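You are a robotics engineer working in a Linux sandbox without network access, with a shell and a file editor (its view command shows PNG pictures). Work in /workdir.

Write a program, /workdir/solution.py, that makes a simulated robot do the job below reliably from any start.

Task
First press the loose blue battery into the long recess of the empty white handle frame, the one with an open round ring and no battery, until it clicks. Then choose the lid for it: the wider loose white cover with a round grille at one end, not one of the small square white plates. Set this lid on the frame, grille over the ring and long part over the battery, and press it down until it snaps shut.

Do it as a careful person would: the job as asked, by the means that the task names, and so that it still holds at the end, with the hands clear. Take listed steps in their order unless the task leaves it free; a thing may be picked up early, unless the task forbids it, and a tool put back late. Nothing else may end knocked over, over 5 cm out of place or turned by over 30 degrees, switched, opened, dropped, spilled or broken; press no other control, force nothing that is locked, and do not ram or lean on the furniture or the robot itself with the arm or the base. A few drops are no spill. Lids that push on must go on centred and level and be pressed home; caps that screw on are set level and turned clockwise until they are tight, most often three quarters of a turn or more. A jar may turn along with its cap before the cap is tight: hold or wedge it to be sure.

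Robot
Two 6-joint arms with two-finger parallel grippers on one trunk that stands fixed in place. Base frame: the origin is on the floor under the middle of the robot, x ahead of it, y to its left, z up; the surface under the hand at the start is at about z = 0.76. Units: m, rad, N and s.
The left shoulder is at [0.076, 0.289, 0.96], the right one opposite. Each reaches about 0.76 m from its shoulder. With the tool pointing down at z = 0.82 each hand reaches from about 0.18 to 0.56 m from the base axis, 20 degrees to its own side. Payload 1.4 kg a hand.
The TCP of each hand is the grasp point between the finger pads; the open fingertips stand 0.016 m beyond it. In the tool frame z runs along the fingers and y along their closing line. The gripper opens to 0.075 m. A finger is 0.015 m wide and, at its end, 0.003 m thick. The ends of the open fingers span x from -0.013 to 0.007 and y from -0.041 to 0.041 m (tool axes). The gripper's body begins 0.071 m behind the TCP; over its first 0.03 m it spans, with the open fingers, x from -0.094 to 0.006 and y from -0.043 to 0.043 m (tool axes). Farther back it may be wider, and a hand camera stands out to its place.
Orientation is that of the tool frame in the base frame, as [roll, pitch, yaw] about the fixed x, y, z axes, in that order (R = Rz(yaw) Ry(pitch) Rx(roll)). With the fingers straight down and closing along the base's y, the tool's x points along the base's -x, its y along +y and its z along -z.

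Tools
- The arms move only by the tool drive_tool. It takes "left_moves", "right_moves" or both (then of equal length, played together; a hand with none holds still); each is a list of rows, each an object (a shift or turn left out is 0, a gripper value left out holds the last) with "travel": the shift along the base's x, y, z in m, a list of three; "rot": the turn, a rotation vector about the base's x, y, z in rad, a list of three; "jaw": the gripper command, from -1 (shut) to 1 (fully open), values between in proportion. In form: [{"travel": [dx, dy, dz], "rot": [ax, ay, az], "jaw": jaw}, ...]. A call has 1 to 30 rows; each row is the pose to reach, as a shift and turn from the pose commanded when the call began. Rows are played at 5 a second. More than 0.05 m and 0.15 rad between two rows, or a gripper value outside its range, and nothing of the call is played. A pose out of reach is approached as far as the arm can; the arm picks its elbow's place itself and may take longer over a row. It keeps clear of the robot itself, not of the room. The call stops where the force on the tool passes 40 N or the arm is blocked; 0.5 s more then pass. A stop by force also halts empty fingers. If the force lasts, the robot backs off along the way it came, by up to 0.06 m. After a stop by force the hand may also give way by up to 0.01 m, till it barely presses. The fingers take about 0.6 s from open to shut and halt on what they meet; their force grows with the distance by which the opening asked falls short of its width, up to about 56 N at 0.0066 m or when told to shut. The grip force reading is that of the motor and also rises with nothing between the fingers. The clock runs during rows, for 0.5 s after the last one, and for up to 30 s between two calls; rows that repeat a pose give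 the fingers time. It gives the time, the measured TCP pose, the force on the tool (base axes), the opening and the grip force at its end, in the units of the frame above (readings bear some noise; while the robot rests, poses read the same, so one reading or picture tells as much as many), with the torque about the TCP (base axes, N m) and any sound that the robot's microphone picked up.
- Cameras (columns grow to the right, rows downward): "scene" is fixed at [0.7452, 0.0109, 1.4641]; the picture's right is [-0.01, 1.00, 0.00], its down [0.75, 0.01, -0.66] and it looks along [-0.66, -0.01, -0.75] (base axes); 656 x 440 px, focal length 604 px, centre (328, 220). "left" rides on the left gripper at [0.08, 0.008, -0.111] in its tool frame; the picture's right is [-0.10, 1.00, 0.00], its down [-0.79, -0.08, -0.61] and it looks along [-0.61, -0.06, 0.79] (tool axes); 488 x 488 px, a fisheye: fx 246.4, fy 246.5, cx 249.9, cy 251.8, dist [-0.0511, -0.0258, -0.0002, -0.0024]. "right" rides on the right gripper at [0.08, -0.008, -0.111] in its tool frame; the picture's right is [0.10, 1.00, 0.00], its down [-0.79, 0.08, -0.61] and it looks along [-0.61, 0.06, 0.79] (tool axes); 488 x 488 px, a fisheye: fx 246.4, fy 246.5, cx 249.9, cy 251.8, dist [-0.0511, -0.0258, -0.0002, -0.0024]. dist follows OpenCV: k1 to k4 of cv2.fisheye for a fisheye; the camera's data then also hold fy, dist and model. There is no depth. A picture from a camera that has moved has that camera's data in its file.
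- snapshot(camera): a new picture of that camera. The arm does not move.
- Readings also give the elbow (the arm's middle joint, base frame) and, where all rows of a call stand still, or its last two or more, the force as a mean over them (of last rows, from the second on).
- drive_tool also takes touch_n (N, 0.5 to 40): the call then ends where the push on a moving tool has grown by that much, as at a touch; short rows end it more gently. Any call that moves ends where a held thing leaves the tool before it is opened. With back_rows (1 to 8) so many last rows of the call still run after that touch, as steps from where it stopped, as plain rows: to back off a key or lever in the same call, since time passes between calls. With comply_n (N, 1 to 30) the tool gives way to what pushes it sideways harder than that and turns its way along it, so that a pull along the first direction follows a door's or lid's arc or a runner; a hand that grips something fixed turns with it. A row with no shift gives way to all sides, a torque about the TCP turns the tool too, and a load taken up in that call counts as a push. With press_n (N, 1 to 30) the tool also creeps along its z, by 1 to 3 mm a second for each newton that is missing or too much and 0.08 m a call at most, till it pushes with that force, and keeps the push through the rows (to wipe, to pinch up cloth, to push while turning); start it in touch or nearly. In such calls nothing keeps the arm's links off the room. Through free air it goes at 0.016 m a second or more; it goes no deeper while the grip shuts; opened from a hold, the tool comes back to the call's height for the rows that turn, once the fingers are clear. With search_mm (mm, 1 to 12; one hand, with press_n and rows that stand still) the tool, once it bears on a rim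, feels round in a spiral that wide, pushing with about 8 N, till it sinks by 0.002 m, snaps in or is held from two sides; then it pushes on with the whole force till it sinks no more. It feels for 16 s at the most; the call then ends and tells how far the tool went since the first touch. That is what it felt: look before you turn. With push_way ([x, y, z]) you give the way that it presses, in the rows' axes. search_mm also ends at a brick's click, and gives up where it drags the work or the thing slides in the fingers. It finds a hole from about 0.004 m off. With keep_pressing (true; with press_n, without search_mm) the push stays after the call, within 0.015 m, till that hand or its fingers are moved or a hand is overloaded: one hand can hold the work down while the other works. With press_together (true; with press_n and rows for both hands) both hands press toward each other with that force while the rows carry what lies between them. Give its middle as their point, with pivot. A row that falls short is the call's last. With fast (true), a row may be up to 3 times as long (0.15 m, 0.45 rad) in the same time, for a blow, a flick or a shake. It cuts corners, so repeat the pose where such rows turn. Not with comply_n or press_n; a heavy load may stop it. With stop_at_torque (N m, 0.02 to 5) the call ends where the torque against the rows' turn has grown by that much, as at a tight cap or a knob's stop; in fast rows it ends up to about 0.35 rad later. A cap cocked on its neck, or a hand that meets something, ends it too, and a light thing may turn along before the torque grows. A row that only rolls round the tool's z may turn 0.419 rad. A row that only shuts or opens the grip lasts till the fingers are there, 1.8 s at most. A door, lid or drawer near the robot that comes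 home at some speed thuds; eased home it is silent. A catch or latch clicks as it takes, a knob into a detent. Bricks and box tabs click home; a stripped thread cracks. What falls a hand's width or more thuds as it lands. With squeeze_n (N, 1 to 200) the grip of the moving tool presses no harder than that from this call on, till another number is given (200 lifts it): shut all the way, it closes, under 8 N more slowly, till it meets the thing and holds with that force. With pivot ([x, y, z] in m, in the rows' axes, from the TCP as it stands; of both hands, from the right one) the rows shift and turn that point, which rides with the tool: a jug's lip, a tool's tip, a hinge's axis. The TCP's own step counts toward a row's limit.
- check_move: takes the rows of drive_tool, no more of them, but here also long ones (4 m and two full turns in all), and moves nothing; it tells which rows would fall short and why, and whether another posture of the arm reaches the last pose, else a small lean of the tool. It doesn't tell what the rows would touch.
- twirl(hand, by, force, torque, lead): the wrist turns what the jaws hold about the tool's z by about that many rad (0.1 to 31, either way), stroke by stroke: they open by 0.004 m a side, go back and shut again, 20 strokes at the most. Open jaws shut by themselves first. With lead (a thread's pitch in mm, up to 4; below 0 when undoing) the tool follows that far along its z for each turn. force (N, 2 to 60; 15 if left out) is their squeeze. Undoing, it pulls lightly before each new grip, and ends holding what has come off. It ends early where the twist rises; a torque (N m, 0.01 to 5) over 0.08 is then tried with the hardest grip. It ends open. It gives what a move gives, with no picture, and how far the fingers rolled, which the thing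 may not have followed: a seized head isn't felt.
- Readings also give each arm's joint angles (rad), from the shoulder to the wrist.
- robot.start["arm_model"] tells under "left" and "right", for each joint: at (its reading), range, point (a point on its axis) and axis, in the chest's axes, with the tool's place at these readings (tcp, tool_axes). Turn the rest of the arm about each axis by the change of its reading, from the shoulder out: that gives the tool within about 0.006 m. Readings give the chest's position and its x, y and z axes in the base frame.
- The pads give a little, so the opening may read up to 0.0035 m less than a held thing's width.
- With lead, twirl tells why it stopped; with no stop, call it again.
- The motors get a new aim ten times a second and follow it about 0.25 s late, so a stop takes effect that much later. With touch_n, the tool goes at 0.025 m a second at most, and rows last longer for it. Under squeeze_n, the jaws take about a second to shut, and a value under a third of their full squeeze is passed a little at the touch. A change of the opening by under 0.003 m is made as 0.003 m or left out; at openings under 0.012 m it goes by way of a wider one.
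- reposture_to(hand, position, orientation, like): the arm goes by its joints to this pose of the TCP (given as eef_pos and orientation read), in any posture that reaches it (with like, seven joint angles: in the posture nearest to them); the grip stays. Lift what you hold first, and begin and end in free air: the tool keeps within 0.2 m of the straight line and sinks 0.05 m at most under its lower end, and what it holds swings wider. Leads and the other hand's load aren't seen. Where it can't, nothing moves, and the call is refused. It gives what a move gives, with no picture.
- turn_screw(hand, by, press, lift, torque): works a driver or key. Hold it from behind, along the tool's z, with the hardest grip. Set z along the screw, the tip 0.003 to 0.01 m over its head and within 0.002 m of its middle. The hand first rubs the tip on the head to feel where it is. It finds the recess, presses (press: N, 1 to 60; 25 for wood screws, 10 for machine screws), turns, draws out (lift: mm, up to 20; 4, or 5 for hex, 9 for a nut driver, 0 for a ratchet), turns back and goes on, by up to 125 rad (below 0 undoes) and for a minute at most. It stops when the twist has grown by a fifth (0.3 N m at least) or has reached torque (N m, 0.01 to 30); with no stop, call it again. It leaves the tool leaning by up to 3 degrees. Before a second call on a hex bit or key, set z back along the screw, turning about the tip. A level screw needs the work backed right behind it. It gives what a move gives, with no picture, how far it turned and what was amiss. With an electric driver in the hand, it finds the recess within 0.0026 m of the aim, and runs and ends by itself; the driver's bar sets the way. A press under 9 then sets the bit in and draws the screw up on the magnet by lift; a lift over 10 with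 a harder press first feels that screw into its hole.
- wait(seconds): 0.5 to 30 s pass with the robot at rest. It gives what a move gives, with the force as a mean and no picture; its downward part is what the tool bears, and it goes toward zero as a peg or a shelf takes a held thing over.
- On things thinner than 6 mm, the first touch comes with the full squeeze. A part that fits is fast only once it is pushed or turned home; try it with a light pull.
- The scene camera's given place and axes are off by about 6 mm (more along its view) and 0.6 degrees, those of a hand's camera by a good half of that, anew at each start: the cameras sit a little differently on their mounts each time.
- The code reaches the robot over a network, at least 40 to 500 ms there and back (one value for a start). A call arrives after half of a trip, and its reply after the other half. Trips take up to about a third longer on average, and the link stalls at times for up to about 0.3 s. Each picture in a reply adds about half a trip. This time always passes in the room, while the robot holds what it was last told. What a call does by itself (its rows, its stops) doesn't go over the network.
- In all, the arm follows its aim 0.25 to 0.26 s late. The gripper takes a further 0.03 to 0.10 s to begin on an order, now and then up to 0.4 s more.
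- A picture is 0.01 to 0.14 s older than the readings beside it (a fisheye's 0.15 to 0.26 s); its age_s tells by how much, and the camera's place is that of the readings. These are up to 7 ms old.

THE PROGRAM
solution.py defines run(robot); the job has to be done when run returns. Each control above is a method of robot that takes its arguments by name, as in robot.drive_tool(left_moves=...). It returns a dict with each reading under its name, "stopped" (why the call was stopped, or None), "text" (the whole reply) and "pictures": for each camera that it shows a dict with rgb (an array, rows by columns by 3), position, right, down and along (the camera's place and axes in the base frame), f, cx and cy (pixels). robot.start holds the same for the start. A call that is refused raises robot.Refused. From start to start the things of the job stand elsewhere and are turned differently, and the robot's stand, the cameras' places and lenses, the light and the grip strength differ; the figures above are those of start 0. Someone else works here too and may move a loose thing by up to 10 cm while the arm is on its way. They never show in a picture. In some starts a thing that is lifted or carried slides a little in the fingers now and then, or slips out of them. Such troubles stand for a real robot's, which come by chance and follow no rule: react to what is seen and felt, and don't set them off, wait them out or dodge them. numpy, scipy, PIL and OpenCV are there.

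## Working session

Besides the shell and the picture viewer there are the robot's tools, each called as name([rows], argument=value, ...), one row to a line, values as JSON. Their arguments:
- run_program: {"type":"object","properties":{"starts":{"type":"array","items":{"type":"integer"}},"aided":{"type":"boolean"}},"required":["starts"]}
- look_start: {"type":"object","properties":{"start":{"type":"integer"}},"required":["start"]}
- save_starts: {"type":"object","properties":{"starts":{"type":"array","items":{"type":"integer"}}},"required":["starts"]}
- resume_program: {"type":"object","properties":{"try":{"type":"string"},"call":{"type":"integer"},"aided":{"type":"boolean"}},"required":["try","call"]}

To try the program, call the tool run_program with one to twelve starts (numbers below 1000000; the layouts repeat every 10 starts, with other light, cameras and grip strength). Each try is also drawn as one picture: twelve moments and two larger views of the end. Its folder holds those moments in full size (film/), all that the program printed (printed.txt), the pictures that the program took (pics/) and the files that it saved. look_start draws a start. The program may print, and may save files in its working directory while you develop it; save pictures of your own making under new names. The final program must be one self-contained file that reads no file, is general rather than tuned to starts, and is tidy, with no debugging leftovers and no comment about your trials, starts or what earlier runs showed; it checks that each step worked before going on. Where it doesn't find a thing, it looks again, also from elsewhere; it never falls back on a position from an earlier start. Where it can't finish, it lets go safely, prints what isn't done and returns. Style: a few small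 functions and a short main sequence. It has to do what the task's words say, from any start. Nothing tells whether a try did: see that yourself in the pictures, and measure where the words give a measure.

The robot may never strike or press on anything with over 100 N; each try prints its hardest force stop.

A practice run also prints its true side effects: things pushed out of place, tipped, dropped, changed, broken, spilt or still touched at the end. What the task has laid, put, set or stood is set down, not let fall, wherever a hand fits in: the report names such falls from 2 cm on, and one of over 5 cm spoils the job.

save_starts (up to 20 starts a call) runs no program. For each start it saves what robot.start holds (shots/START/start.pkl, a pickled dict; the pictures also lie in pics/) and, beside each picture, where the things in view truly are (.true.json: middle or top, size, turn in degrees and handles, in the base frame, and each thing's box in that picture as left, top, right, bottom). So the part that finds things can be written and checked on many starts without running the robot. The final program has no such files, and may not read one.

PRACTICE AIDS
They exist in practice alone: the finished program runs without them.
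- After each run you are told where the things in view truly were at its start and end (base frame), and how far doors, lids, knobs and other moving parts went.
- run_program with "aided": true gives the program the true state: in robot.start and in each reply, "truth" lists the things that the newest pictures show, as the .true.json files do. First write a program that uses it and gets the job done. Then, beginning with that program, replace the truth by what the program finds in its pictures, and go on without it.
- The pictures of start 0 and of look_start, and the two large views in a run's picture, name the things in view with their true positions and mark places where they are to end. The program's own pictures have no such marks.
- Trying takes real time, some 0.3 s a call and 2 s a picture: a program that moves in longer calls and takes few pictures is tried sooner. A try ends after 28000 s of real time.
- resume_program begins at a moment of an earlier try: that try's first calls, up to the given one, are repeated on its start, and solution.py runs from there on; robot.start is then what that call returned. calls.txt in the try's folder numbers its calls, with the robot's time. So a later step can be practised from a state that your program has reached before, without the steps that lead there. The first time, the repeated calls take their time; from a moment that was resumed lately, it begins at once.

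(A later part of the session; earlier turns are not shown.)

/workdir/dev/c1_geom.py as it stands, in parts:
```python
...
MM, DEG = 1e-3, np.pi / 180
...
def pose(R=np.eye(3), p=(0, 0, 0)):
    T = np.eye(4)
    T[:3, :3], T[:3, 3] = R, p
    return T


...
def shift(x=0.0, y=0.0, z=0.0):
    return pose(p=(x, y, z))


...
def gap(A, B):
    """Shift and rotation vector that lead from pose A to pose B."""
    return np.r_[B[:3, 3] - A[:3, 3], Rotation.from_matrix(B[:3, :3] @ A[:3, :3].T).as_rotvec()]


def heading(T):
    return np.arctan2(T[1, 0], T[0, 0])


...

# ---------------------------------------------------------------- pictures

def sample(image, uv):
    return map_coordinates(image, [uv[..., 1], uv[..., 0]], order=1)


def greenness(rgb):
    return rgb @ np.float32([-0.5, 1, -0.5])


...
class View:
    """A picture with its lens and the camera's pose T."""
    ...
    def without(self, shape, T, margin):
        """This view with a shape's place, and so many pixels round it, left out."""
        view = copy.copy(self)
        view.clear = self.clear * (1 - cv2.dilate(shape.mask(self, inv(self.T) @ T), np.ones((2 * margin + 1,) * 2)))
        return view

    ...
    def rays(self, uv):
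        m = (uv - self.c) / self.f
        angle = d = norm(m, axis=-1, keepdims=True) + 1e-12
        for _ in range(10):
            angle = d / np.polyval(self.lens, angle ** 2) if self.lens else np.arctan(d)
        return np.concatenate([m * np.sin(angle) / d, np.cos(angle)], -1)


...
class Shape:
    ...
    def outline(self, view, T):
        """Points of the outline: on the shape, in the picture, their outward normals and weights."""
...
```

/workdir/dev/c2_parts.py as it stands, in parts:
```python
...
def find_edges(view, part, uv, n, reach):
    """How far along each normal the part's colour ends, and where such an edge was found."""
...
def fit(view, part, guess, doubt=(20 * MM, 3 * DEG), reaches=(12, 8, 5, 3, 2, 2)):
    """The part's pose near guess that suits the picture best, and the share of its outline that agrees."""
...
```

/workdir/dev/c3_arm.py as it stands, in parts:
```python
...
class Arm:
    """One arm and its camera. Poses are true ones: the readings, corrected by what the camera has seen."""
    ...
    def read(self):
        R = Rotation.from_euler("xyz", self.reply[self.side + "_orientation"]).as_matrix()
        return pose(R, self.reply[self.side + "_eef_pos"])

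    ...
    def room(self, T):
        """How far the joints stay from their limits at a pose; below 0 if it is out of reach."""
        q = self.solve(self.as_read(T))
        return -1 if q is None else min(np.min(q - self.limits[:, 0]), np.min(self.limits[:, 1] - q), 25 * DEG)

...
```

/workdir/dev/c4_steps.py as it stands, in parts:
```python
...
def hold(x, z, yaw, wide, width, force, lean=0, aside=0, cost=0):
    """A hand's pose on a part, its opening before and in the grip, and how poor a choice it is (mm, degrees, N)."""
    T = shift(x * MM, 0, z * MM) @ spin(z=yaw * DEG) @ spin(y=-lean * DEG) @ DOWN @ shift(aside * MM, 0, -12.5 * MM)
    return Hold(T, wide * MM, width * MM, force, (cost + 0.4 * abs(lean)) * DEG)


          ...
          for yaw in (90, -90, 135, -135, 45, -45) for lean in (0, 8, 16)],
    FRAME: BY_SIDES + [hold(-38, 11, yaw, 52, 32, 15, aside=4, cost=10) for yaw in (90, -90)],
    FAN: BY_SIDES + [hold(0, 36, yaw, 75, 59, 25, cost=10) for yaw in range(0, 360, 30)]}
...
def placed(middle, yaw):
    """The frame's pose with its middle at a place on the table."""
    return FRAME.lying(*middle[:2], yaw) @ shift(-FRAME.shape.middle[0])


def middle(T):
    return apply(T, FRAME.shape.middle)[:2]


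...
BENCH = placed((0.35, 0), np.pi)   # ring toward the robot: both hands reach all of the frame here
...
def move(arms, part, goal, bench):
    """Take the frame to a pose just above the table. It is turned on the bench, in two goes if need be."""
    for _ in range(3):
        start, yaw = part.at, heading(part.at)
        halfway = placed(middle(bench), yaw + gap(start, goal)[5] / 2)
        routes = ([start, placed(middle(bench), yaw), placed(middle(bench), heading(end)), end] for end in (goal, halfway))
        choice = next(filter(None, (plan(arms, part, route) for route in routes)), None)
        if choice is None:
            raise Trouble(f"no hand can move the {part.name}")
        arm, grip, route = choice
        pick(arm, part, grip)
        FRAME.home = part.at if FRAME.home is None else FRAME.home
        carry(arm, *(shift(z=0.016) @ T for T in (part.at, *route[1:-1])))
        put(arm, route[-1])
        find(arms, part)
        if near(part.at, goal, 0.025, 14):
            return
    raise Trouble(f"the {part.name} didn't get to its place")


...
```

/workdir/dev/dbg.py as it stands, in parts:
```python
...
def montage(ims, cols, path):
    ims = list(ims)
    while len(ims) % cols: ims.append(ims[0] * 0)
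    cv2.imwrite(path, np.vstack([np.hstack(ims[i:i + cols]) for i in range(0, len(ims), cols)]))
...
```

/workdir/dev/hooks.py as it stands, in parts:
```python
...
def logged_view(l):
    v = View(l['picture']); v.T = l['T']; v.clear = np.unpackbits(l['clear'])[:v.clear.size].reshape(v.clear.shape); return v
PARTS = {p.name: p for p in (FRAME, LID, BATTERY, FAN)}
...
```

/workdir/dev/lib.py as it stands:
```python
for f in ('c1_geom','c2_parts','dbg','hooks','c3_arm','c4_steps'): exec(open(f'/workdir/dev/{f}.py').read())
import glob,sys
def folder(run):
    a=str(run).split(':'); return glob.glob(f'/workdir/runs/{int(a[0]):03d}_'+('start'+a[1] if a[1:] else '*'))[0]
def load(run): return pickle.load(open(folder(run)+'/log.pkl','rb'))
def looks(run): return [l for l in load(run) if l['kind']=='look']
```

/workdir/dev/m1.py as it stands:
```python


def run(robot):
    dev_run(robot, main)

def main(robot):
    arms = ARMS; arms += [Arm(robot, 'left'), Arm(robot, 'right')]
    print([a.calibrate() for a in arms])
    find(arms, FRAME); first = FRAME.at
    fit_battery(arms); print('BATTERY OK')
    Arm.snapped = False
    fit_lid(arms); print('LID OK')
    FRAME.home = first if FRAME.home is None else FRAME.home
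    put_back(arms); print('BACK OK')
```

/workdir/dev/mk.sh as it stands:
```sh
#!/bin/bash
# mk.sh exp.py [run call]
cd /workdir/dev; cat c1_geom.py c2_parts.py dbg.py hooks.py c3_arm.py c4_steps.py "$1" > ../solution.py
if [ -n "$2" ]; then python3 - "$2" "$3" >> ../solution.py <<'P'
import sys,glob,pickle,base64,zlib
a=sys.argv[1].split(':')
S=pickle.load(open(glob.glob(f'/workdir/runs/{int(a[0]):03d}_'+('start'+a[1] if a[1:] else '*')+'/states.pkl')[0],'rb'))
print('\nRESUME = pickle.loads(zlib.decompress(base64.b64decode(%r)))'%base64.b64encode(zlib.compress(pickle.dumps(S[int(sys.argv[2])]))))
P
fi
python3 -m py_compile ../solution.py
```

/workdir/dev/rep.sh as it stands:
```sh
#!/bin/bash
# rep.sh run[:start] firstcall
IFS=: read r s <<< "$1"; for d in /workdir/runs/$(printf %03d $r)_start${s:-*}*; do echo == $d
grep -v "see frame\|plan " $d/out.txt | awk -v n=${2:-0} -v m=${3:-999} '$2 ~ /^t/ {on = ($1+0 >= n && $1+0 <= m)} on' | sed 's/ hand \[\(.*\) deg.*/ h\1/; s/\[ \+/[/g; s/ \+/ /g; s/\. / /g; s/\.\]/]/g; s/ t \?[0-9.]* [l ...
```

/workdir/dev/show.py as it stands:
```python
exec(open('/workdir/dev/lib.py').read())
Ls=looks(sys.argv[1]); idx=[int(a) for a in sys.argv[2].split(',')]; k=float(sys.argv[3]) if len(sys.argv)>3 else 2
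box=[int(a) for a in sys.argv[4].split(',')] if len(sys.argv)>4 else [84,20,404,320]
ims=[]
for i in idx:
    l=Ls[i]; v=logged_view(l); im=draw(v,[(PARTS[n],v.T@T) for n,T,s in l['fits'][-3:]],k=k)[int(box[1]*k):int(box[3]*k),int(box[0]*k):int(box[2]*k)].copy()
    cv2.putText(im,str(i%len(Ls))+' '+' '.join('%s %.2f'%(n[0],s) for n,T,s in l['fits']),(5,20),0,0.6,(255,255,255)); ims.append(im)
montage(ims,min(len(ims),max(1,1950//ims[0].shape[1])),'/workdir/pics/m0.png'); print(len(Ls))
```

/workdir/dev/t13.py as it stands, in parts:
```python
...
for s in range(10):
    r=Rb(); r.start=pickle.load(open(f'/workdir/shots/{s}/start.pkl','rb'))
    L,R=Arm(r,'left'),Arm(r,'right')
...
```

View /workdir/pics/m0.png

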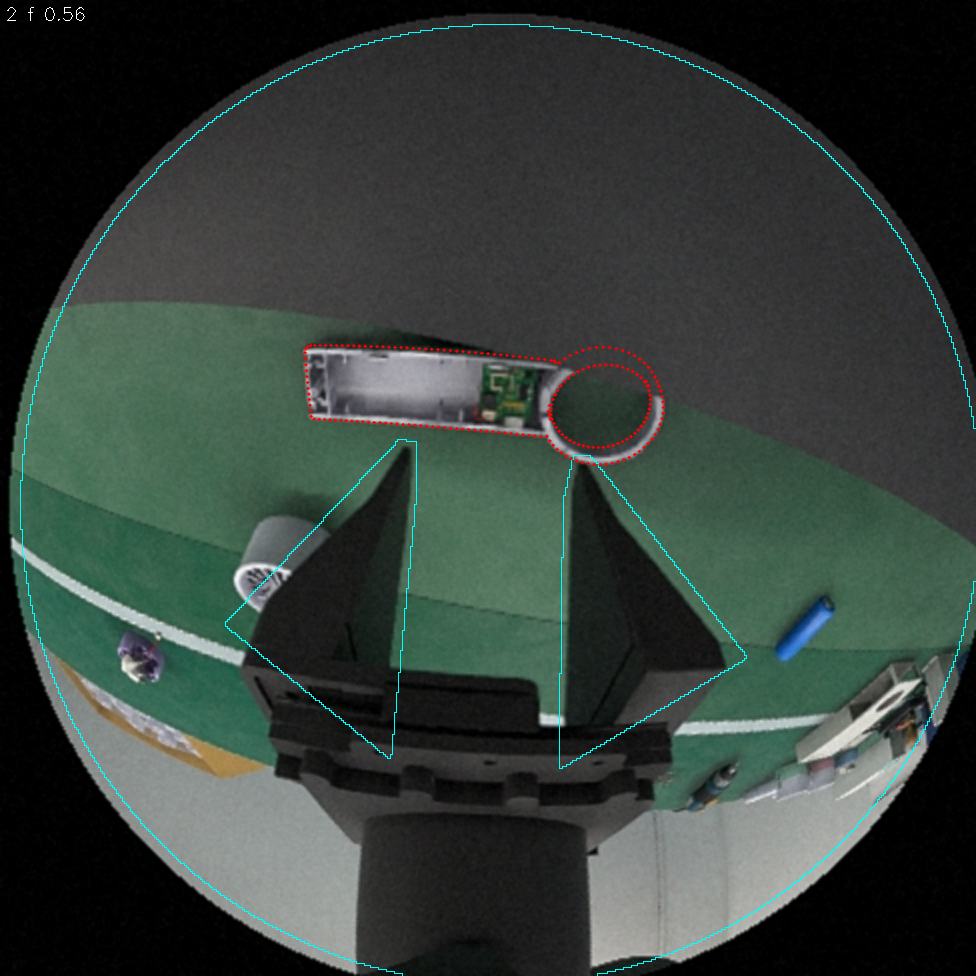

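View /workdir/runs/048_start22/pics/007_scene.png

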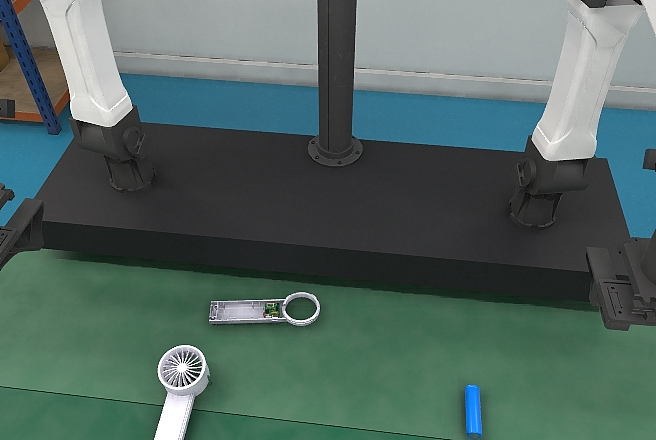

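```bash
cd /workdir; ls shots | head -30; cat > dev/t14.py <<'E'
exec(open('/workdir/dev/lib.py').read())
# platform's top front edge from both wrist cameras + scene
def edge_rays(v, cols, r0, r1):
    g = cv2.GaussianBlur(greenness(v.rgb), (0,0), 1.0); out=[]
    for c in cols:
        col = g[r0:r1, c] > 6
        idx = [i for i in range(len(col)-8) if col[i:i+8].all()]
        if idx and idx[0] > 3: out.append((c, r0+idx[0]))
    uv = np.array(out, float)
    return v.T[:3,3], v.rays(uv) @ v.T[:3,:3].T
for s in sorted(int(x) for x in __import__('os').listdir('shots')):
    st = pickle.load(open(f'shots/{s}/start.pkl','rb'))
    res=[]
    for cam in ('left','right'):
        v = View(st['pictures'][cam]); o, d = edge_rays(v, range(200,300,10), 30, 250)
        for z in (0.80,0.84):
            P = o + d*((z-o[2])/d[:,2])[:,None]
            res.append('%s z%.2f x %.3f..%.3f'%(cam[0], z, P[0,0], P[-1,0]))
    print(s, res)
l = looks(48)[2]; v = logged_view(l); o,d = edge_rays(v, list(range(40,140,20))+list(range(350,460,20)), 140, 300)
for z in (0.80,0.82,0.84):
    P = o + d*((z-o[2])/d[:,2])[:,None]; print(z, P[:,:2].round(3).tolist())
print(o)
E
python3 dev/t14.py
```

```text
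0
1
10
11
12
13
14
15
16
17
18
19
2
3
4
5
6
7
8
9Traceback (most recent call last):
  File "/workdir/dev/t14.py", line 15, in <module>
    v = View(st['pictures'][cam]); o, d = edge_rays(v, range(200,300,10), 30, 250)
                                          ~~~~~~~~~^^^^^^^^^^^^^^^^^^^^^^^^^^^^^^^
  File "/workdir/dev/t14.py", line 10, in edge_rays
    return v.T[:3,3], v.rays(uv) @ v.T[:3,:3].T
                      ~~~~~~^^^^
  File "<string>", line 100, in rays
ValueError: operands could not be broadcast together with shapes (0,) (2,) 
```

```bash
cd /workdir; python3 - <<'E'
import cv2, numpy as np
ims=[np.hstack([cv2.resize(cv2.imread(f'shots/{s}/pics/000_scene.png'),(492,330)) for s in r]) for r in ((0,1,2,3),(4,5,6,7),(8,9,12,13))]
cv2.imwrite('pics/m1.png',np.vstack(ims))
E
sed -i 's/^    uv = np.array(out, float)/    uv = np.array(out or [(0,0)], float)/' dev/t14.py; python3 dev/t14.py
```

```text
0 ['l z0.80 x 0.158..0.167', 'l z0.84 x 0.170..0.178', 'r z0.80 x 1.200..1.200', 'r z0.84 x 1.063..1.063']
1 ['l z0.80 x 0.195..0.181', 'l z0.84 x 0.199..0.187', 'r z0.80 x 0.201..0.201', 'r z0.84 x 0.210..0.210']
2 ['l z0.80 x 0.153..0.152', 'l z0.84 x 0.165..0.164', 'r z0.80 x 0.157..0.151', 'r z0.84 x 0.159..0.154']
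3 ['l z0.80 x 0.145..0.153', 'l z0.84 x 0.157..0.163', 'r z0.80 x 0.164..0.168', 'r z0.84 x 0.170..0.173']
4 ['l z0.80 x 0.168..0.164', 'l z0.84 x 0.168..0.165', 'r z0.80 x 0.142..0.137', 'r z0.84 x 0.154..0.150']
5 ['l z0.80 x 1.313..1.313', 'l z0.84 x 1.162..1.162', 'r z0.80 x 0.155..0.165', 'r z0.84 x 0.166..0.174']
6 ['l z0.80 x 0.171..0.163', 'l z0.84 x 0.173..0.166', 'r z0.80 x 0.193..0.195', 'r z0.84 x 0.202..0.204']
7 ['l z0.80 x 0.161..0.161', 'l z0.84 x 0.165..0.164', 'r z0.80 x 0.138..0.144', 'r z0.84 x 0.149..0.153']
8 ['l z0.80 x 0.184..0.184', 'l z0.84 x 0.194..0.194', 'r z0.80 x 0.161..0.179', 'r z0.84 x 0.165..0.180']
9 ['l z0.80 x 0.145..0.144', 'l z0.84 x 0.155..0.154', 'r z0.80 x 0.151..0.152', 'r z0.84 x 0.153..0.154']
10 ['l z0.80 x 0.160..0.164', 'l z0.84 x 0.172..0.175', 'r z0.80 x 0.153..0.153', 'r z0.84 x 0.162..0.162']
11 ['l z0.80 x 0.196..0.182', 'l z0.84 x 0.199..0.187', 'r z0.80 x 0.172..0.195', 'r z0.84 x 0.180..0.200']
12 ['l z0.80 x 0.131..0.132', 'l z0.84 x 0.144..0.146', 'r z0.80 x 0.143..0.142', 'r z0.84 x 0.152..0.151']
13 ['l z0.80 x 0.154..0.159', 'l z0.84 x 0.164..0.168', 'r z0.80 x 0.159..0.160', 'r z0.84 x 0.169..0.170']
14 ['l z0.80 x 0.167..0.165', 'l z0.84 x 0.176..0.175', 'r z0.80 x 0.152..0.141', 'r z0.84 x 0.164..0.154']
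15 ['l z0.80 x 0.141..0.144', 'l z0.84 x 0.150..0.153', 'r z0.80 x 0.152..0.154', 'r z0.84 x 0.156..0.158']
16 ['l z0.80 x 0.176..0.161', 'l z0.84 x 0.178..0.165', 'r z0.80 x 0.165..0.189', 'r z0.84 x 0.170..0.191']
17 ['l z0.80 x 0.160..0.160', 'l z0.84 x 0.164..0.164', 'r z0.80 x 1.232..1.232', 'r z0.84 x 1.096..1.096']
18 ['l z0.80 x 0.174..0.154', 'l z0.84 x 0.177..0.159', 'r z0.80 x 0.153..0.174', 'r z0.84 x 0.157..0.175']
19 ['l z0.80 x 0.136..0.143', 'l z0.84 x 0.149..0.155', 'r z0.80 x 1.216..1.216', 'r z0.84 x 1.079..1.079']
0.8 [[0.188, -0.279], [0.187, -0.242], [0.186, -0.214], [0.186, -0.191], [0.185, -0.171], [0.18, 0.01], [0.18, 0.031], [0.179, 0.055], [0.178, 0.084], [0.177, 0.121], [0.175, 0.171]]
0.82 [[0.18, -0.255], [0.18, -0.223], [0.179, -0.199], [0.179, -0.178], [0.178, -0.161], [0.174, -0.002], [0.174, 0.017], [0.173, 0.037], [0.172, 0.063], [0.171, 0.095], [0.169, 0.139]]
0.84 [[0.173, -0.232], [0.172, -0.204], [0.172, -0.183], [0.171, -0.166], [0.171, -0.151], [0.167, -0.014], [0.167, 0.002], [0.166, 0.02], [0.166, 0.042], [0.165, 0.07], [0.163, 0.107]]
[ 0.12687106 -0.08823681  0.96316015]
```

View /workdir/pics/m1.png

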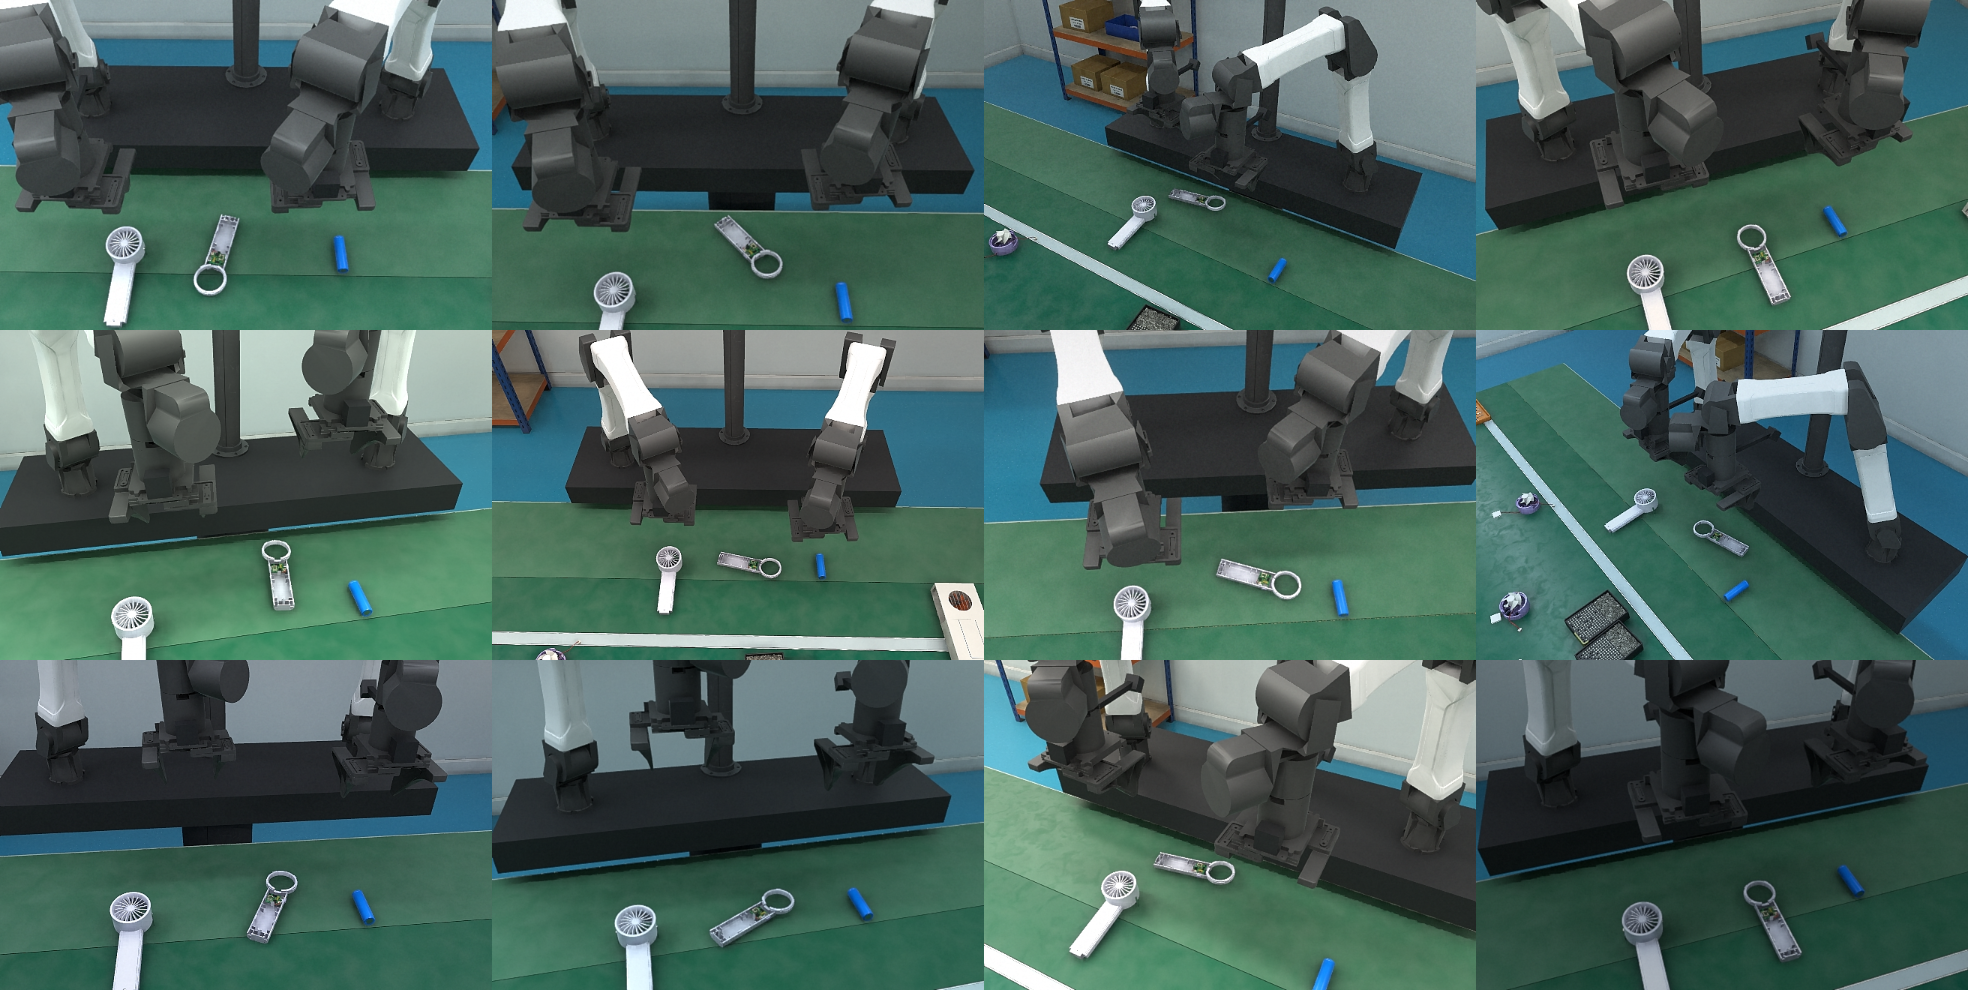

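```bash
cd /workdir; cat > dev/t15.py <<'E'
exec(open('/workdir/dev/lib.py').read())
st = pickle.load(open('shots/2/start.pkl','rb'))
class R: start = st
arms=[Arm(R,'left'),Arm(R,'right')]
start = placed((0.217,-0.07), 99*DEG)
for lean in (0,-10,-15,-20,-25,-30):
  for yaw in (90,-90):
    g = hold(-38, 11, yaw, 52, 32, 15, lean, aside=4)
    route=[shift(z=0.065)@start, start, placed(middle(BENCH), 99*DEG), BENCH, shift(z=0.04)@BENCH]
    print(lean, yaw, [[round(a.room(T@g.pose)/DEG) for T in route] for a in arms], (start@g.pose@arms[1].mount)[:3,3].round(3))
E
python3 dev/t15.py
```

```text
0 90 [[19, 19, -57, 25, 25], [-57, -57, -57, -57, -57]] [ 0.297 -0.036  0.895]
0 -90 [[25, 25, 25, -57, -57], [25, 25, 25, 25, 25]] [ 0.133 -0.078  0.895]
-10 90 [[24, 24, -57, 25, 19], [-57, -57, -57, -57, -57]] [ 0.275 -0.039  0.907]
-10 -90 [[25, 25, 25, -57, -57], [25, 25, 20, 25, 19]] [ 0.155 -0.074  0.907]
-15 90 [[25, 25, 2, 18, 12], [-57, -57, -57, -57, -57]] [ 0.263 -0.041  0.912]
-15 -90 [[25, 25, 24, -57, -57], [25, 25, 11, 18, 12]] [ 0.167 -0.073  0.912]
-20 90 [[25, 25, 4, 10, 4], [4, 4, -57, -57, -57]] [ 0.25  -0.043  0.916]
-20 -90 [[23, 25, 17, -57, -57], [24, 25, -57, 10, 4]] [ 0.18  -0.071  0.916]
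-25 90 [[25, 25, 5, -57, -57], [6, 6, -57, -57, -57]] [ 0.238 -0.045  0.919]
-25 -90 [[20, 25, 10, -57, -57], [20, 25, -57, -57, -57]] [ 0.192 -0.069  0.919]
-30 90 [[25, 25, 6, -57, -57], [8, 8, -57, -57, -57]] [ 0.225 -0.047  0.92 ]
-30 -90 [[16, 25, 2, -57, -57], [15, 25, -57, -57, -57]] [ 0.205 -0.067  0.92 ]
```

```bash
cd /workdir; python3 - <<'E'
p='dev/c4_steps.py'; s=open(p).read()
s=s.replace("[hold(-38, 11, yaw, 52, 32, 15, aside=4, cost=10) for yaw in (90, -90)]","[hold(-38, 11, yaw, 52, 32, 15, -20, aside=4) for yaw in (90, -90)]")
s=s.replace('''        halfway = placed(middle(bench), yaw + gap(start, goal)[5] / 2)
        routes = ([start, placed(middle(bench), yaw), placed(middle(bench), heading(end)), end] for end in (goal, halfway))
''','''        ends = [goal] + [placed(middle(bench), yaw + gap(start, goal)[5] * share) for share in (0.5, 0)]
        routes = ([start, placed(middle(bench), yaw), placed(middle(bench), heading(end)), end] for end in ends)
''')
s=s.replace("It is turned on the bench, in two goes if need be.","It is turned on the bench, in several goes if need be.").replace("Take the frame to a pose just above the table.","Take the frame to a pose on the table.")
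open(p,'w').write(s)
E
bash dev/mk.sh m1.py
```

```text
(no output)
```

run_program(starts=[22,13], aided=true)

```text
start 22: the program ran to its end; ended at 23 s after 21 calls; force stops 0; side effects: frame is still touched; picture: runs/049_start22/film.png
truly, at the start (base frame, m): handle frame middle [0.217, -0.07, 0.771], turned 9.0 degrees; rear shell middle [0.387, -0.15, 0.779], turned 90.0 degrees; battery cell middle [0.335, 0.22, 0.769], turned 90.0 degrees; screw tray middle [0.619, 0.078, 0.773], turned 94.0 degrees; screw tray middle [0.638, 0.165, 0.773], turned 96.0 degrees; fan rotor middle [0.588, -0.372, 0.793], turned to 0.0 degrees (shut 0.0, open 360.0); motor housing middle [0.588, -0.372, 0.773], turned -135.0 degrees; driver bit middle [0.623, 0.365, 0.778], turned to 0.0 degrees (shut 0.0, open 360.0)
truly, at the end (base frame, m): handle frame middle [0.217, -0.07, 0.771], turned 9.0 degrees; rear shell middle [0.387, -0.15, 0.779], turned 90.0 degrees; battery cell middle [0.335, 0.22, 0.769], turned 90.0 degrees; motor plug middle [0.535, -0.329, 0.763], turned -130.0 degrees; motor lead middle [0.556, -0.342, 0.775]; fan rotor middle [0.588, -0.372, 0.793], turned to 0.0 degrees (shut 0.0, open 360.0); motor housing middle [0.588, -0.372, 0.773], turned -135.0 degrees; screw tray middle [0.619, 0.078, 0.773], turned 94.0 degrees
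truly, parts that move: fan rotor turns from 0 (shut) to 360 (open) degrees: 0 at the start, 0 to 0 on the way, 0 at the end; driver bit turns from 0 (shut) to 360 (open) degrees: 0 at the start, 0 to 0 on the way, 0 at the end; vane wheel turns from 0 (shut) to 360 (open) degrees: 0 at the start, 0 to 0 on the way, 0 at the end
Traceback (most recent call last):
  File "solution.py", line 699, in pick
    sight(arm, part)
    ~~~~~^^^^^^^^^^^
  File "solution.py", line 603, in sight
    raise Trouble(f"the {part.name} isn't seen")
<run_path>.Trouble: the frame isn't seen
Traceback (most recent call last):

start 13: the program ran to its end; ended at 107 s after 79 calls; force stops 0; side effects: none; picture: runs/049_start13/film.png
truly, at the start (base frame, m): handle frame middle [0.369, 0.003, 0.771], turned 90.0 degrees; rear shell middle [0.387, -0.2, 0.779], turned 90.0 degrees; battery cell middle [0.335, 0.17, 0.769], turned 90.0 degrees; screw tray middle [0.619, 0.028, 0.773], turned 94.0 degrees; screw tray middle [0.638, 0.115, 0.773], turned 96.0 degrees; driver bit middle [0.623, 0.315, 0.778], turned to 0.0 degrees (shut 0.0, open 360.0); vane wheel middle [0.438, 0.47, 0.783], turned to 0.0 degrees (shut 0.0, open 360.0); fan rotor middle [0.588, -0.422, 0.793], turned to 0.0 degrees (shut 0.0, open 360.0); motor housing middle [0.588, -0.422, 0.773], turned -135.0 degrees
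truly, at the end (base frame, m): handle frame middle [0.379, 0.003, 0.771], turned 90.0 degrees; air speed tester middle [0.497, 0.508, 0.778], turned 90.0 degrees; motor lead middle [0.555, -0.392, 0.775]; fan rotor middle [0.588, -0.422, 0.793], turned to 0.0 degrees (shut 0.0, open 360.0); motor housing middle [0.588, -0.422, 0.773], turned -135.0 degrees; driver bit middle [0.623, 0.315, 0.778], turned to 0.0 degrees (shut 0.0, open 360.0); rear shell middle [0.378, 0.003, 0.784], turned 90.0 degrees; battery cell middle [0.414, 0.003, 0.771], turned 89.0 degrees; cell charger cord middle [0.484, 0.7, 0.769]
truly, parts that move: driver bit turns from 0 (shut) to 360 (open) degrees: 0 at the start, 0 to 0 on the way, 0 at the end; vane wheel turns from 0 (shut) to 360 (open) degrees: 0 at the start, 0 to 0 on the way, 0 at the end; fan rotor turns from 0 (shut) to 360 (open) degrees: 0 at the start, 0 to 0 on the way, 0 at the end; driver lever turns from 0 (shut) to 7 (open) degrees: -0 at the start, -0 to -0 on the way, -0 at the end; fan button slides from 0 (shut) to 1 (open) mm: -0 at the start, -0 to -0 on the way, -0 at the end; fan rotor turns from 0 (shut) to 360 (open) degrees: 0 at the start, 0 to 0 on the way, 0 at the end; fan rotor turns from 0 (shut) to 360 (open) degrees: 0 at the start, 0 to 0 on the way, 0 at the end
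Traceback (most recent call last):
  File "solution.py", line 535, in go
    self.follow([self.joints_for(T) for T in poses], pace, rest=1)
                 ~~~~~~~~~~~~~~~^^^
  File "solution.py", line 531, in joints_for
    raise Trouble(f"the {self.side} hand doesn't reach {T[:3, 3].round(3)}")
<run_path>.Trouble: the left hand doesn't reach [0.458 0.002 0.845]
BATTERY OK
Traceback (most recent call last):
```

```bash
cd /workdir; head -30 runs/049_start22/out.txt | cut -c1-200; NOB=1 bash dev/rep.sh 49:13 40 99; python3 dev/show.py 49:22 2,3,4 1.5 30,20,458,380
```

```text
[True, True]
  3 t  3.0 l p[271. 360. 951.] off[ 1. -0.  1.] F[3. 0. 2.] w75.0   F[209. -19.] 99 
  4 t  5.8 r p[ 271. -362.  951.] off[ 1. -2.  1.] F[3. 0. 1.] w75.0   F[209. -19.] 99 
   find frame [(np.float64(1.0), np.float64(0.71)), (np.float64(0.48), np.float64(0.3)), (np.float64(0.09), np.float64(0.49))] [ 0.209 -0.025]
   find frame [(np.float64(1.0), np.float64(0.71)), (np.float64(0.48), np.float64(0.3)), (np.float64(0.1), np.float64(0.49))] [ 0.209 -0.025]
   find battery [(np.float64(0.99), np.float64(0.98)), (np.float64(0.98), np.float64(0.98))] [0.329 0.218]
   find lid [(np.float64(1.0), np.float64(0.83)), (np.float64(0.63), np.float64(0.13)), (np.float64(0.32), np.float64(-0.01))] [ 0.337 -0.156]
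   plan frame left room 18 [ -38.0   -0.5   24.1 mm |  15.7  15.7 -89.0 deg]
 14 t 11.5 l p[271. 360. 951.] off[ 1. -0.  1.] F[ 2. -0.  1.] w51.9   F[209. -19.] 99 
 15 t 15.4 l p[218. -61. 851.] off[1. 1. 2.] F[-5.  8.  0.] w51.9   F[209. -19.] 99 
     see frame f0.89 #2 fix [  -0.1    0.3    6.6 mm |   2.5   1.0   0.0 deg] moved [ 0.1 16.3] -1.8
 17 t 18.6 l p[216. -46. 812.] off[ 0. -3.  5.] F[-0. -0.  2.] w51.9   F[209. -19.] 99 
     see frame f0.72 #3 fix [  -0.1   -0.1   -0.3 mm |  -0.4   0.9  -0.0 deg] moved [3.2 0.8] 0.2
 19 t 21.4 l p[218. -44. 786.] off[ 0. -2.  7.] F[-1.  0.  2.] w51.9   F[209. -19.] 99 
Traceback (most recent call last):
  File "solution.py", line 391, in dev_run
    try: main(robot)
         ~~~~^^^^^^^
  File "solution.py", line 931, in main
    fit_battery(arms); print('BATTERY OK')
    ~~~~~~~~~~~^^^^^^
  File "solution.py", line 856, in fit_battery
    to_bench(arms, BATTERY, LID)
    ~~~~~~~~^^^^^^^^^^^^^^^^^^^^
  File "solution.py", line 787, in to_bench
    move(arms, FRAME, bench, bench)
    ~~~~^^^^^^^^^^^^^^^^^^^^^^^^^^^
  File "solution.py", line 774, in move
    pick(arm, part, grip)
    ~~~~^^^^^^^^^^^^^^^^^
== /workdir/runs/049_start13

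 40 off[0 0 4] F[-5 4 1] w10.1 F[327 2] -179
 42 off[-1 -1 -2] F[4 -5 1] w10.1 F[327 2] -179
 44 off[-0 -4 12] F[2 -2 5] w10.1 F[327 2] -179
 45 off[-0 -4 15] F[-5 3 5] w10.1 F[327 2] -179
 46 off[-0 -4 21] F[-5 4 6] w10.1 F[327 2] -179
 47 off[0 -4 24] F[-3 2 8] w10.1 ['heard: snap'] F[327 2] -179
 48 off[0 -4 31] F[-6 4 11] w10.1 F[327 2] -179
 49 off[-3 1 -7] F[-0 -0 -2] w10.1 F[327 2] -179
BATTERY OK
 50 off[3 0 0] F[4 0 1] w10.1 F[327 2] -179
 find frame [(np.float64(0.95), np.float64(0.79)), (np.float64(0.47), np.float64(0.41)), (np.float64(0.14), np.float64(0.56))] [0.342 0.007]
 find lid [(np.float64(0.98), np.float64(0.94)), (np.float64(0.64), np.float64(0.23)), (np.float64(0.25), np.float64(0.45))] [0.345 -0.192]
 53 off[-0 -4 -1] F[1 -0 0] w74.9 F[327 2] -179
 54 off[-0 -3 2] F[-3 -2 -1] w74.9 F[327 2] -179
 see lid l0.97 #17 fix [0.4 0.6 1.2 | 2.0 -1.8 -0.2] moved [-6.2 -3.4] 0.7
 56 off[-1 -1 -1] F[3 2 -0] w74.9 F[327 2] -179
 see lid l0.96 #18 fix [0.0 0.3 0.8 | 1.0 -0.0 -0.1] moved [0.4 -1.6] -0.4
 58 off[2 1 3] F[0 1 3] w74.9 F[327 2] -179
 see lid l0.96 #19 fix [-0.0 0.1 -0.5 | 0.3 0.1 -0.0] moved [-0.8 -0.2] -0.0
 60 off[0 -0 2] F[-5 -0 1] w54.7 F[327 2] -179
 61 off[-3 -2 -5] F[0 0 -2] w54.7 F[327 2] -179
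 62 off[-2 -0 3] F[-6 -6 -1] w58.7 F[327 2] -179 r[-54.4 6.1 59 ] y-1 t2 z33 rel [-4.7 5.3 48.0 | -1.3 1.0 0.3] h 3.7 0.6 31.5 | 0.5 0.8 -91.3
 64 off[0 0 3] F[1 0 1] w59.0 F[327 2] -179 r[-38.4 2.8 49 ] y-2 t2 z21 rel [10.9 3.1 37.1 | -0.5 2.0 -0.4] h 3.5 0.7 31.8 | 1.1 0.3 -90.9
 66 off[-1 -1 2] F[-1 -3 0] w59.0 F[327 2] -179 r[-35.5 0.7 46 ] y-2 t3 z18 rel [14.1 1.0 35.2 | 0.5 1.7 -0.4] h 3.4 1.1 32.0 | 1.0 0.2 -90.7
 68 off[-1 2 5] F[0 -1 1] w59.0 F[327 2] -179 r[-36.5 -0.3 37 ] y-1 t3 z9 rel [13.1 1.5 27.9 | -1.1 1.5 0.2] h 3.5 0.1 31.3 | 1.4 0.7 -90.9
 70 off[-3 2 2] F[-2 -4 0] w59.0 F[327 2] -179 r[-42.5 -2.2 31 ] y-1 t3 z2
 71 off[-1 3 7] F[-3 -2 2] w59.0 F[327 2] -179 r[-42.5 -2.2 29 ] y-1 t4 z0
 72 off[-3 1 5] F[-3 -4 1] w59.0 F[328 3] 180 r[-49.5 -1 28 ] y0 t4 z-1
 73 off[0 -0 8] F[-3 -4 2] w59.0 F[328 3] 180 r[-50.5 -1 27 ] y0 t3 z-1
 74 off[0 -1 6] F[-3 -3 2] w74.9 F[328 3] 180 r[-50.5 0 24 ] y0 t0 z-1
 75 off[-3 -3 -7] F[-2 -2 -3] w74.9 F[328 3] 180 r[-50.5 0 24 ] y0 t0 z-1
 76 off[-1 1 -1] F[0 1 -2] w74.9 F[328 3] 180 r[-50.5 0 24 ] y0 t0 z-1
 find covered frame [(np.float64(0.95), np.float64(0.91)), (np.float64(0.28), np.float64(0.53)), (np.float64(0.31), np.float64(0.2))] [0.346 0.007]
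 78 off[1 -1 0] F[0 -1 -1] w60.5 F[328 3] 180 r[-50.5 0 24 ] y0 t0 z-1
Traceback (most recent call last):
 File "solution.py", line 391, in dev_run
 try: main(robot)
 ~~~~^^^^^^^
 File "solution.py", line 933, in main
 fit_lid(arms); print('LID OK')
 ~~~~~~~^^^^^^
 File "solution.py", line 913, in fit_lid
 pinch_lid(*arms)
 ~~~~~~~~~^^^^^^^
 File "solution.py", line 886, in pinch_lid
 pick(holder, FAN, BY_TAIL)
 ~~~~^^^^^^^^^^^^^^^^^^^^^^
 File "solution.py", line 698, in pick
 (arm.go if height > 0.05 else arm.steer)(shift(z=height) @ part.at @ grip.pose)
 ~~~~~~~~~~~~~~~~~~~~~~~~~~~~~~~~~~~~~~~~^^^^^^^^^^^^^^^^^^^^^^^^^^^^^^^^^^^^^^^
 File "solution.py", line 535, in go
 self.follow([self.joints_for(T) for T in poses], pace, rest=1)
 ~~~~~~~~~~~~~~~^^^
 File "solution.py", line 531, in joints_for
 raise Trouble(f"the {self.side} hand doesn't reach {T[:3, 3].round(3)}")

5
```

View /workdir/pics/m0.png

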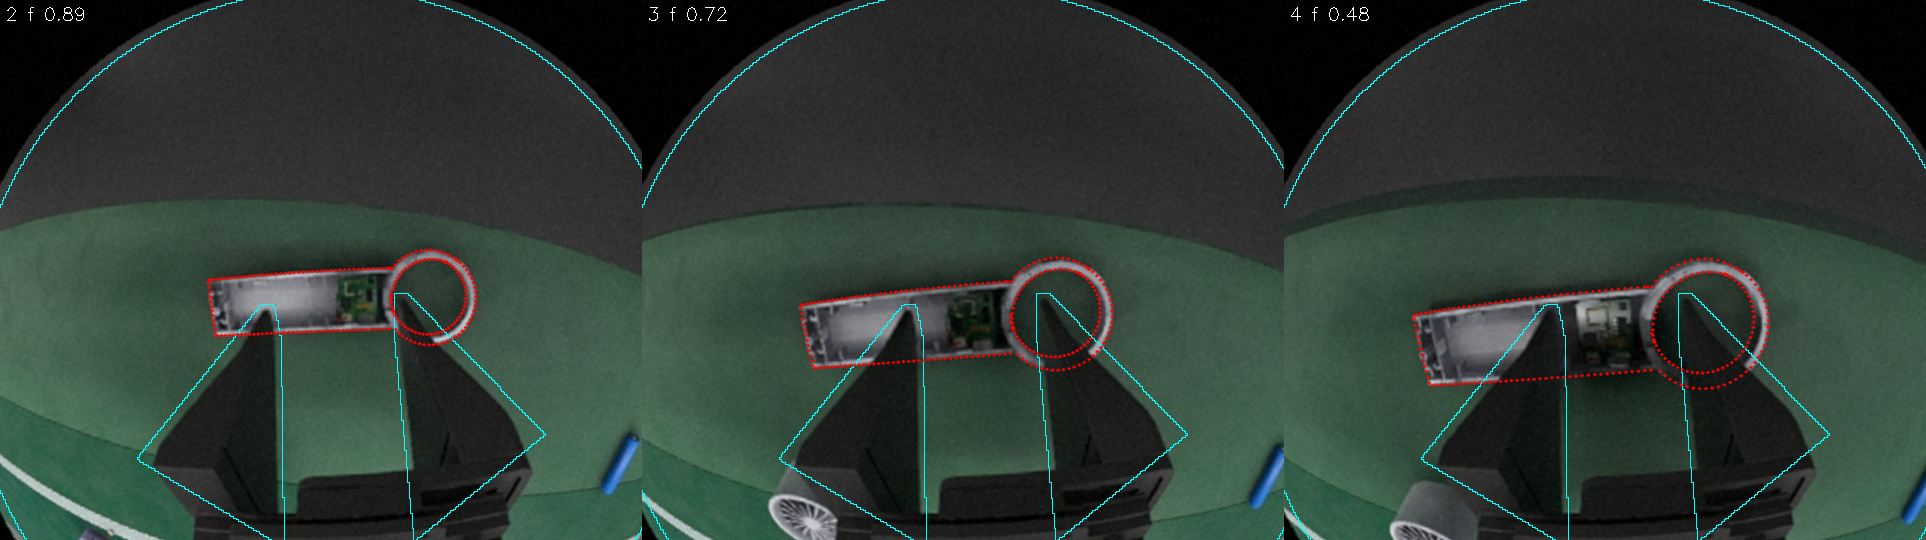

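```bash
cd /workdir; cat > dev/t16.py <<'E'
exec(open('/workdir/dev/lib.py').read())
Ls=looks(sys.argv[1]); ims=[]
for i in map(int,sys.argv[2].split(',')):
    l=Ls[i]; v=logged_view(l); n,T,s=l['fits'][-1]; part=PARTS[n]
    if len(l['fits'])>1: v=v.without(PARTS[l['fits'][0][0]].shape, v.T@l['fits'][0][1], 2)
    T2,s2=fit(v,part,v.T@T,(15*MM,2*DEG),(3,2,2))
    k=4; im=cv2.resize(np.clip(v.rgb[...,::-1]*1.8,0,255).astype(np.uint8),None,fx=k,fy=k,interpolation=cv2.INTER_CUBIC)
    P,uv,nn,w=part.shape.outline(v,inv(v.T)@T2); off,found=find_edges(v,part,uv,nn,2); cl=sample(v.clear,uv+2*nn)>0
    for p,o,f,c,m in zip(uv,off,found,cl,nn):
        col=(255,255,0) if not c else (0,0,255) if not f else (0,255,0) if abs(o)<1 else (0,255,255)
        cv2.circle(im,tuple(np.round((p+0.5)*k).astype(int)),2,col,-1)
    c=(uv.max(0)+uv.min(0))/2; ims.append(cv2.getRectSubPix(im,(950,600),(float(c[0]*k),float(c[1]*k)))); print(i,n,s,s2)
montage(ims,2,'pics/m0.png')
E
python3 dev/t16.py 49:22 3,4
cat > dev/t15.py <<'E'
exec(open('/workdir/dev/lib.py').read())
st = pickle.load(open('shots/2/start.pkl','rb'))
class R: start = st
arms=[Arm(R,'left'),Arm(R,'right')]
for lean in (0,8,16,24):
    g = hold(-112, 8, 180, 60, 35, 40, lean)
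    print(lean, [[round(arms[0].room(shift(dx,0,z)@BENCH@g.pose)/DEG) for z in (0,0.065)] for dx in (-0.04,-0.02,0,0.02,0.04,0.06,0.08)])
E
python3 dev/t15.py
```

```text
3 frame 0.7187343546259645 0.7298188498580906
4 frame 0.4829309170938141 0.47136953111559515
0 [[25, 23], [25, 20], [25, 15], [21, 8], [13, -57], [-57, -57], [-57, -57]]
8 [[25, 25], [25, 25], [25, 25], [25, 24], [25, 19], [25, 11], [14, -57]]
16 [[25, 25], [25, 25], [25, 25], [25, 25], [25, 25], [25, 25], [25, 25]]
24 [[25, 25], [25, 25], [25, 25], [25, 25], [25, 25], [25, 25], [25, 25]]
```

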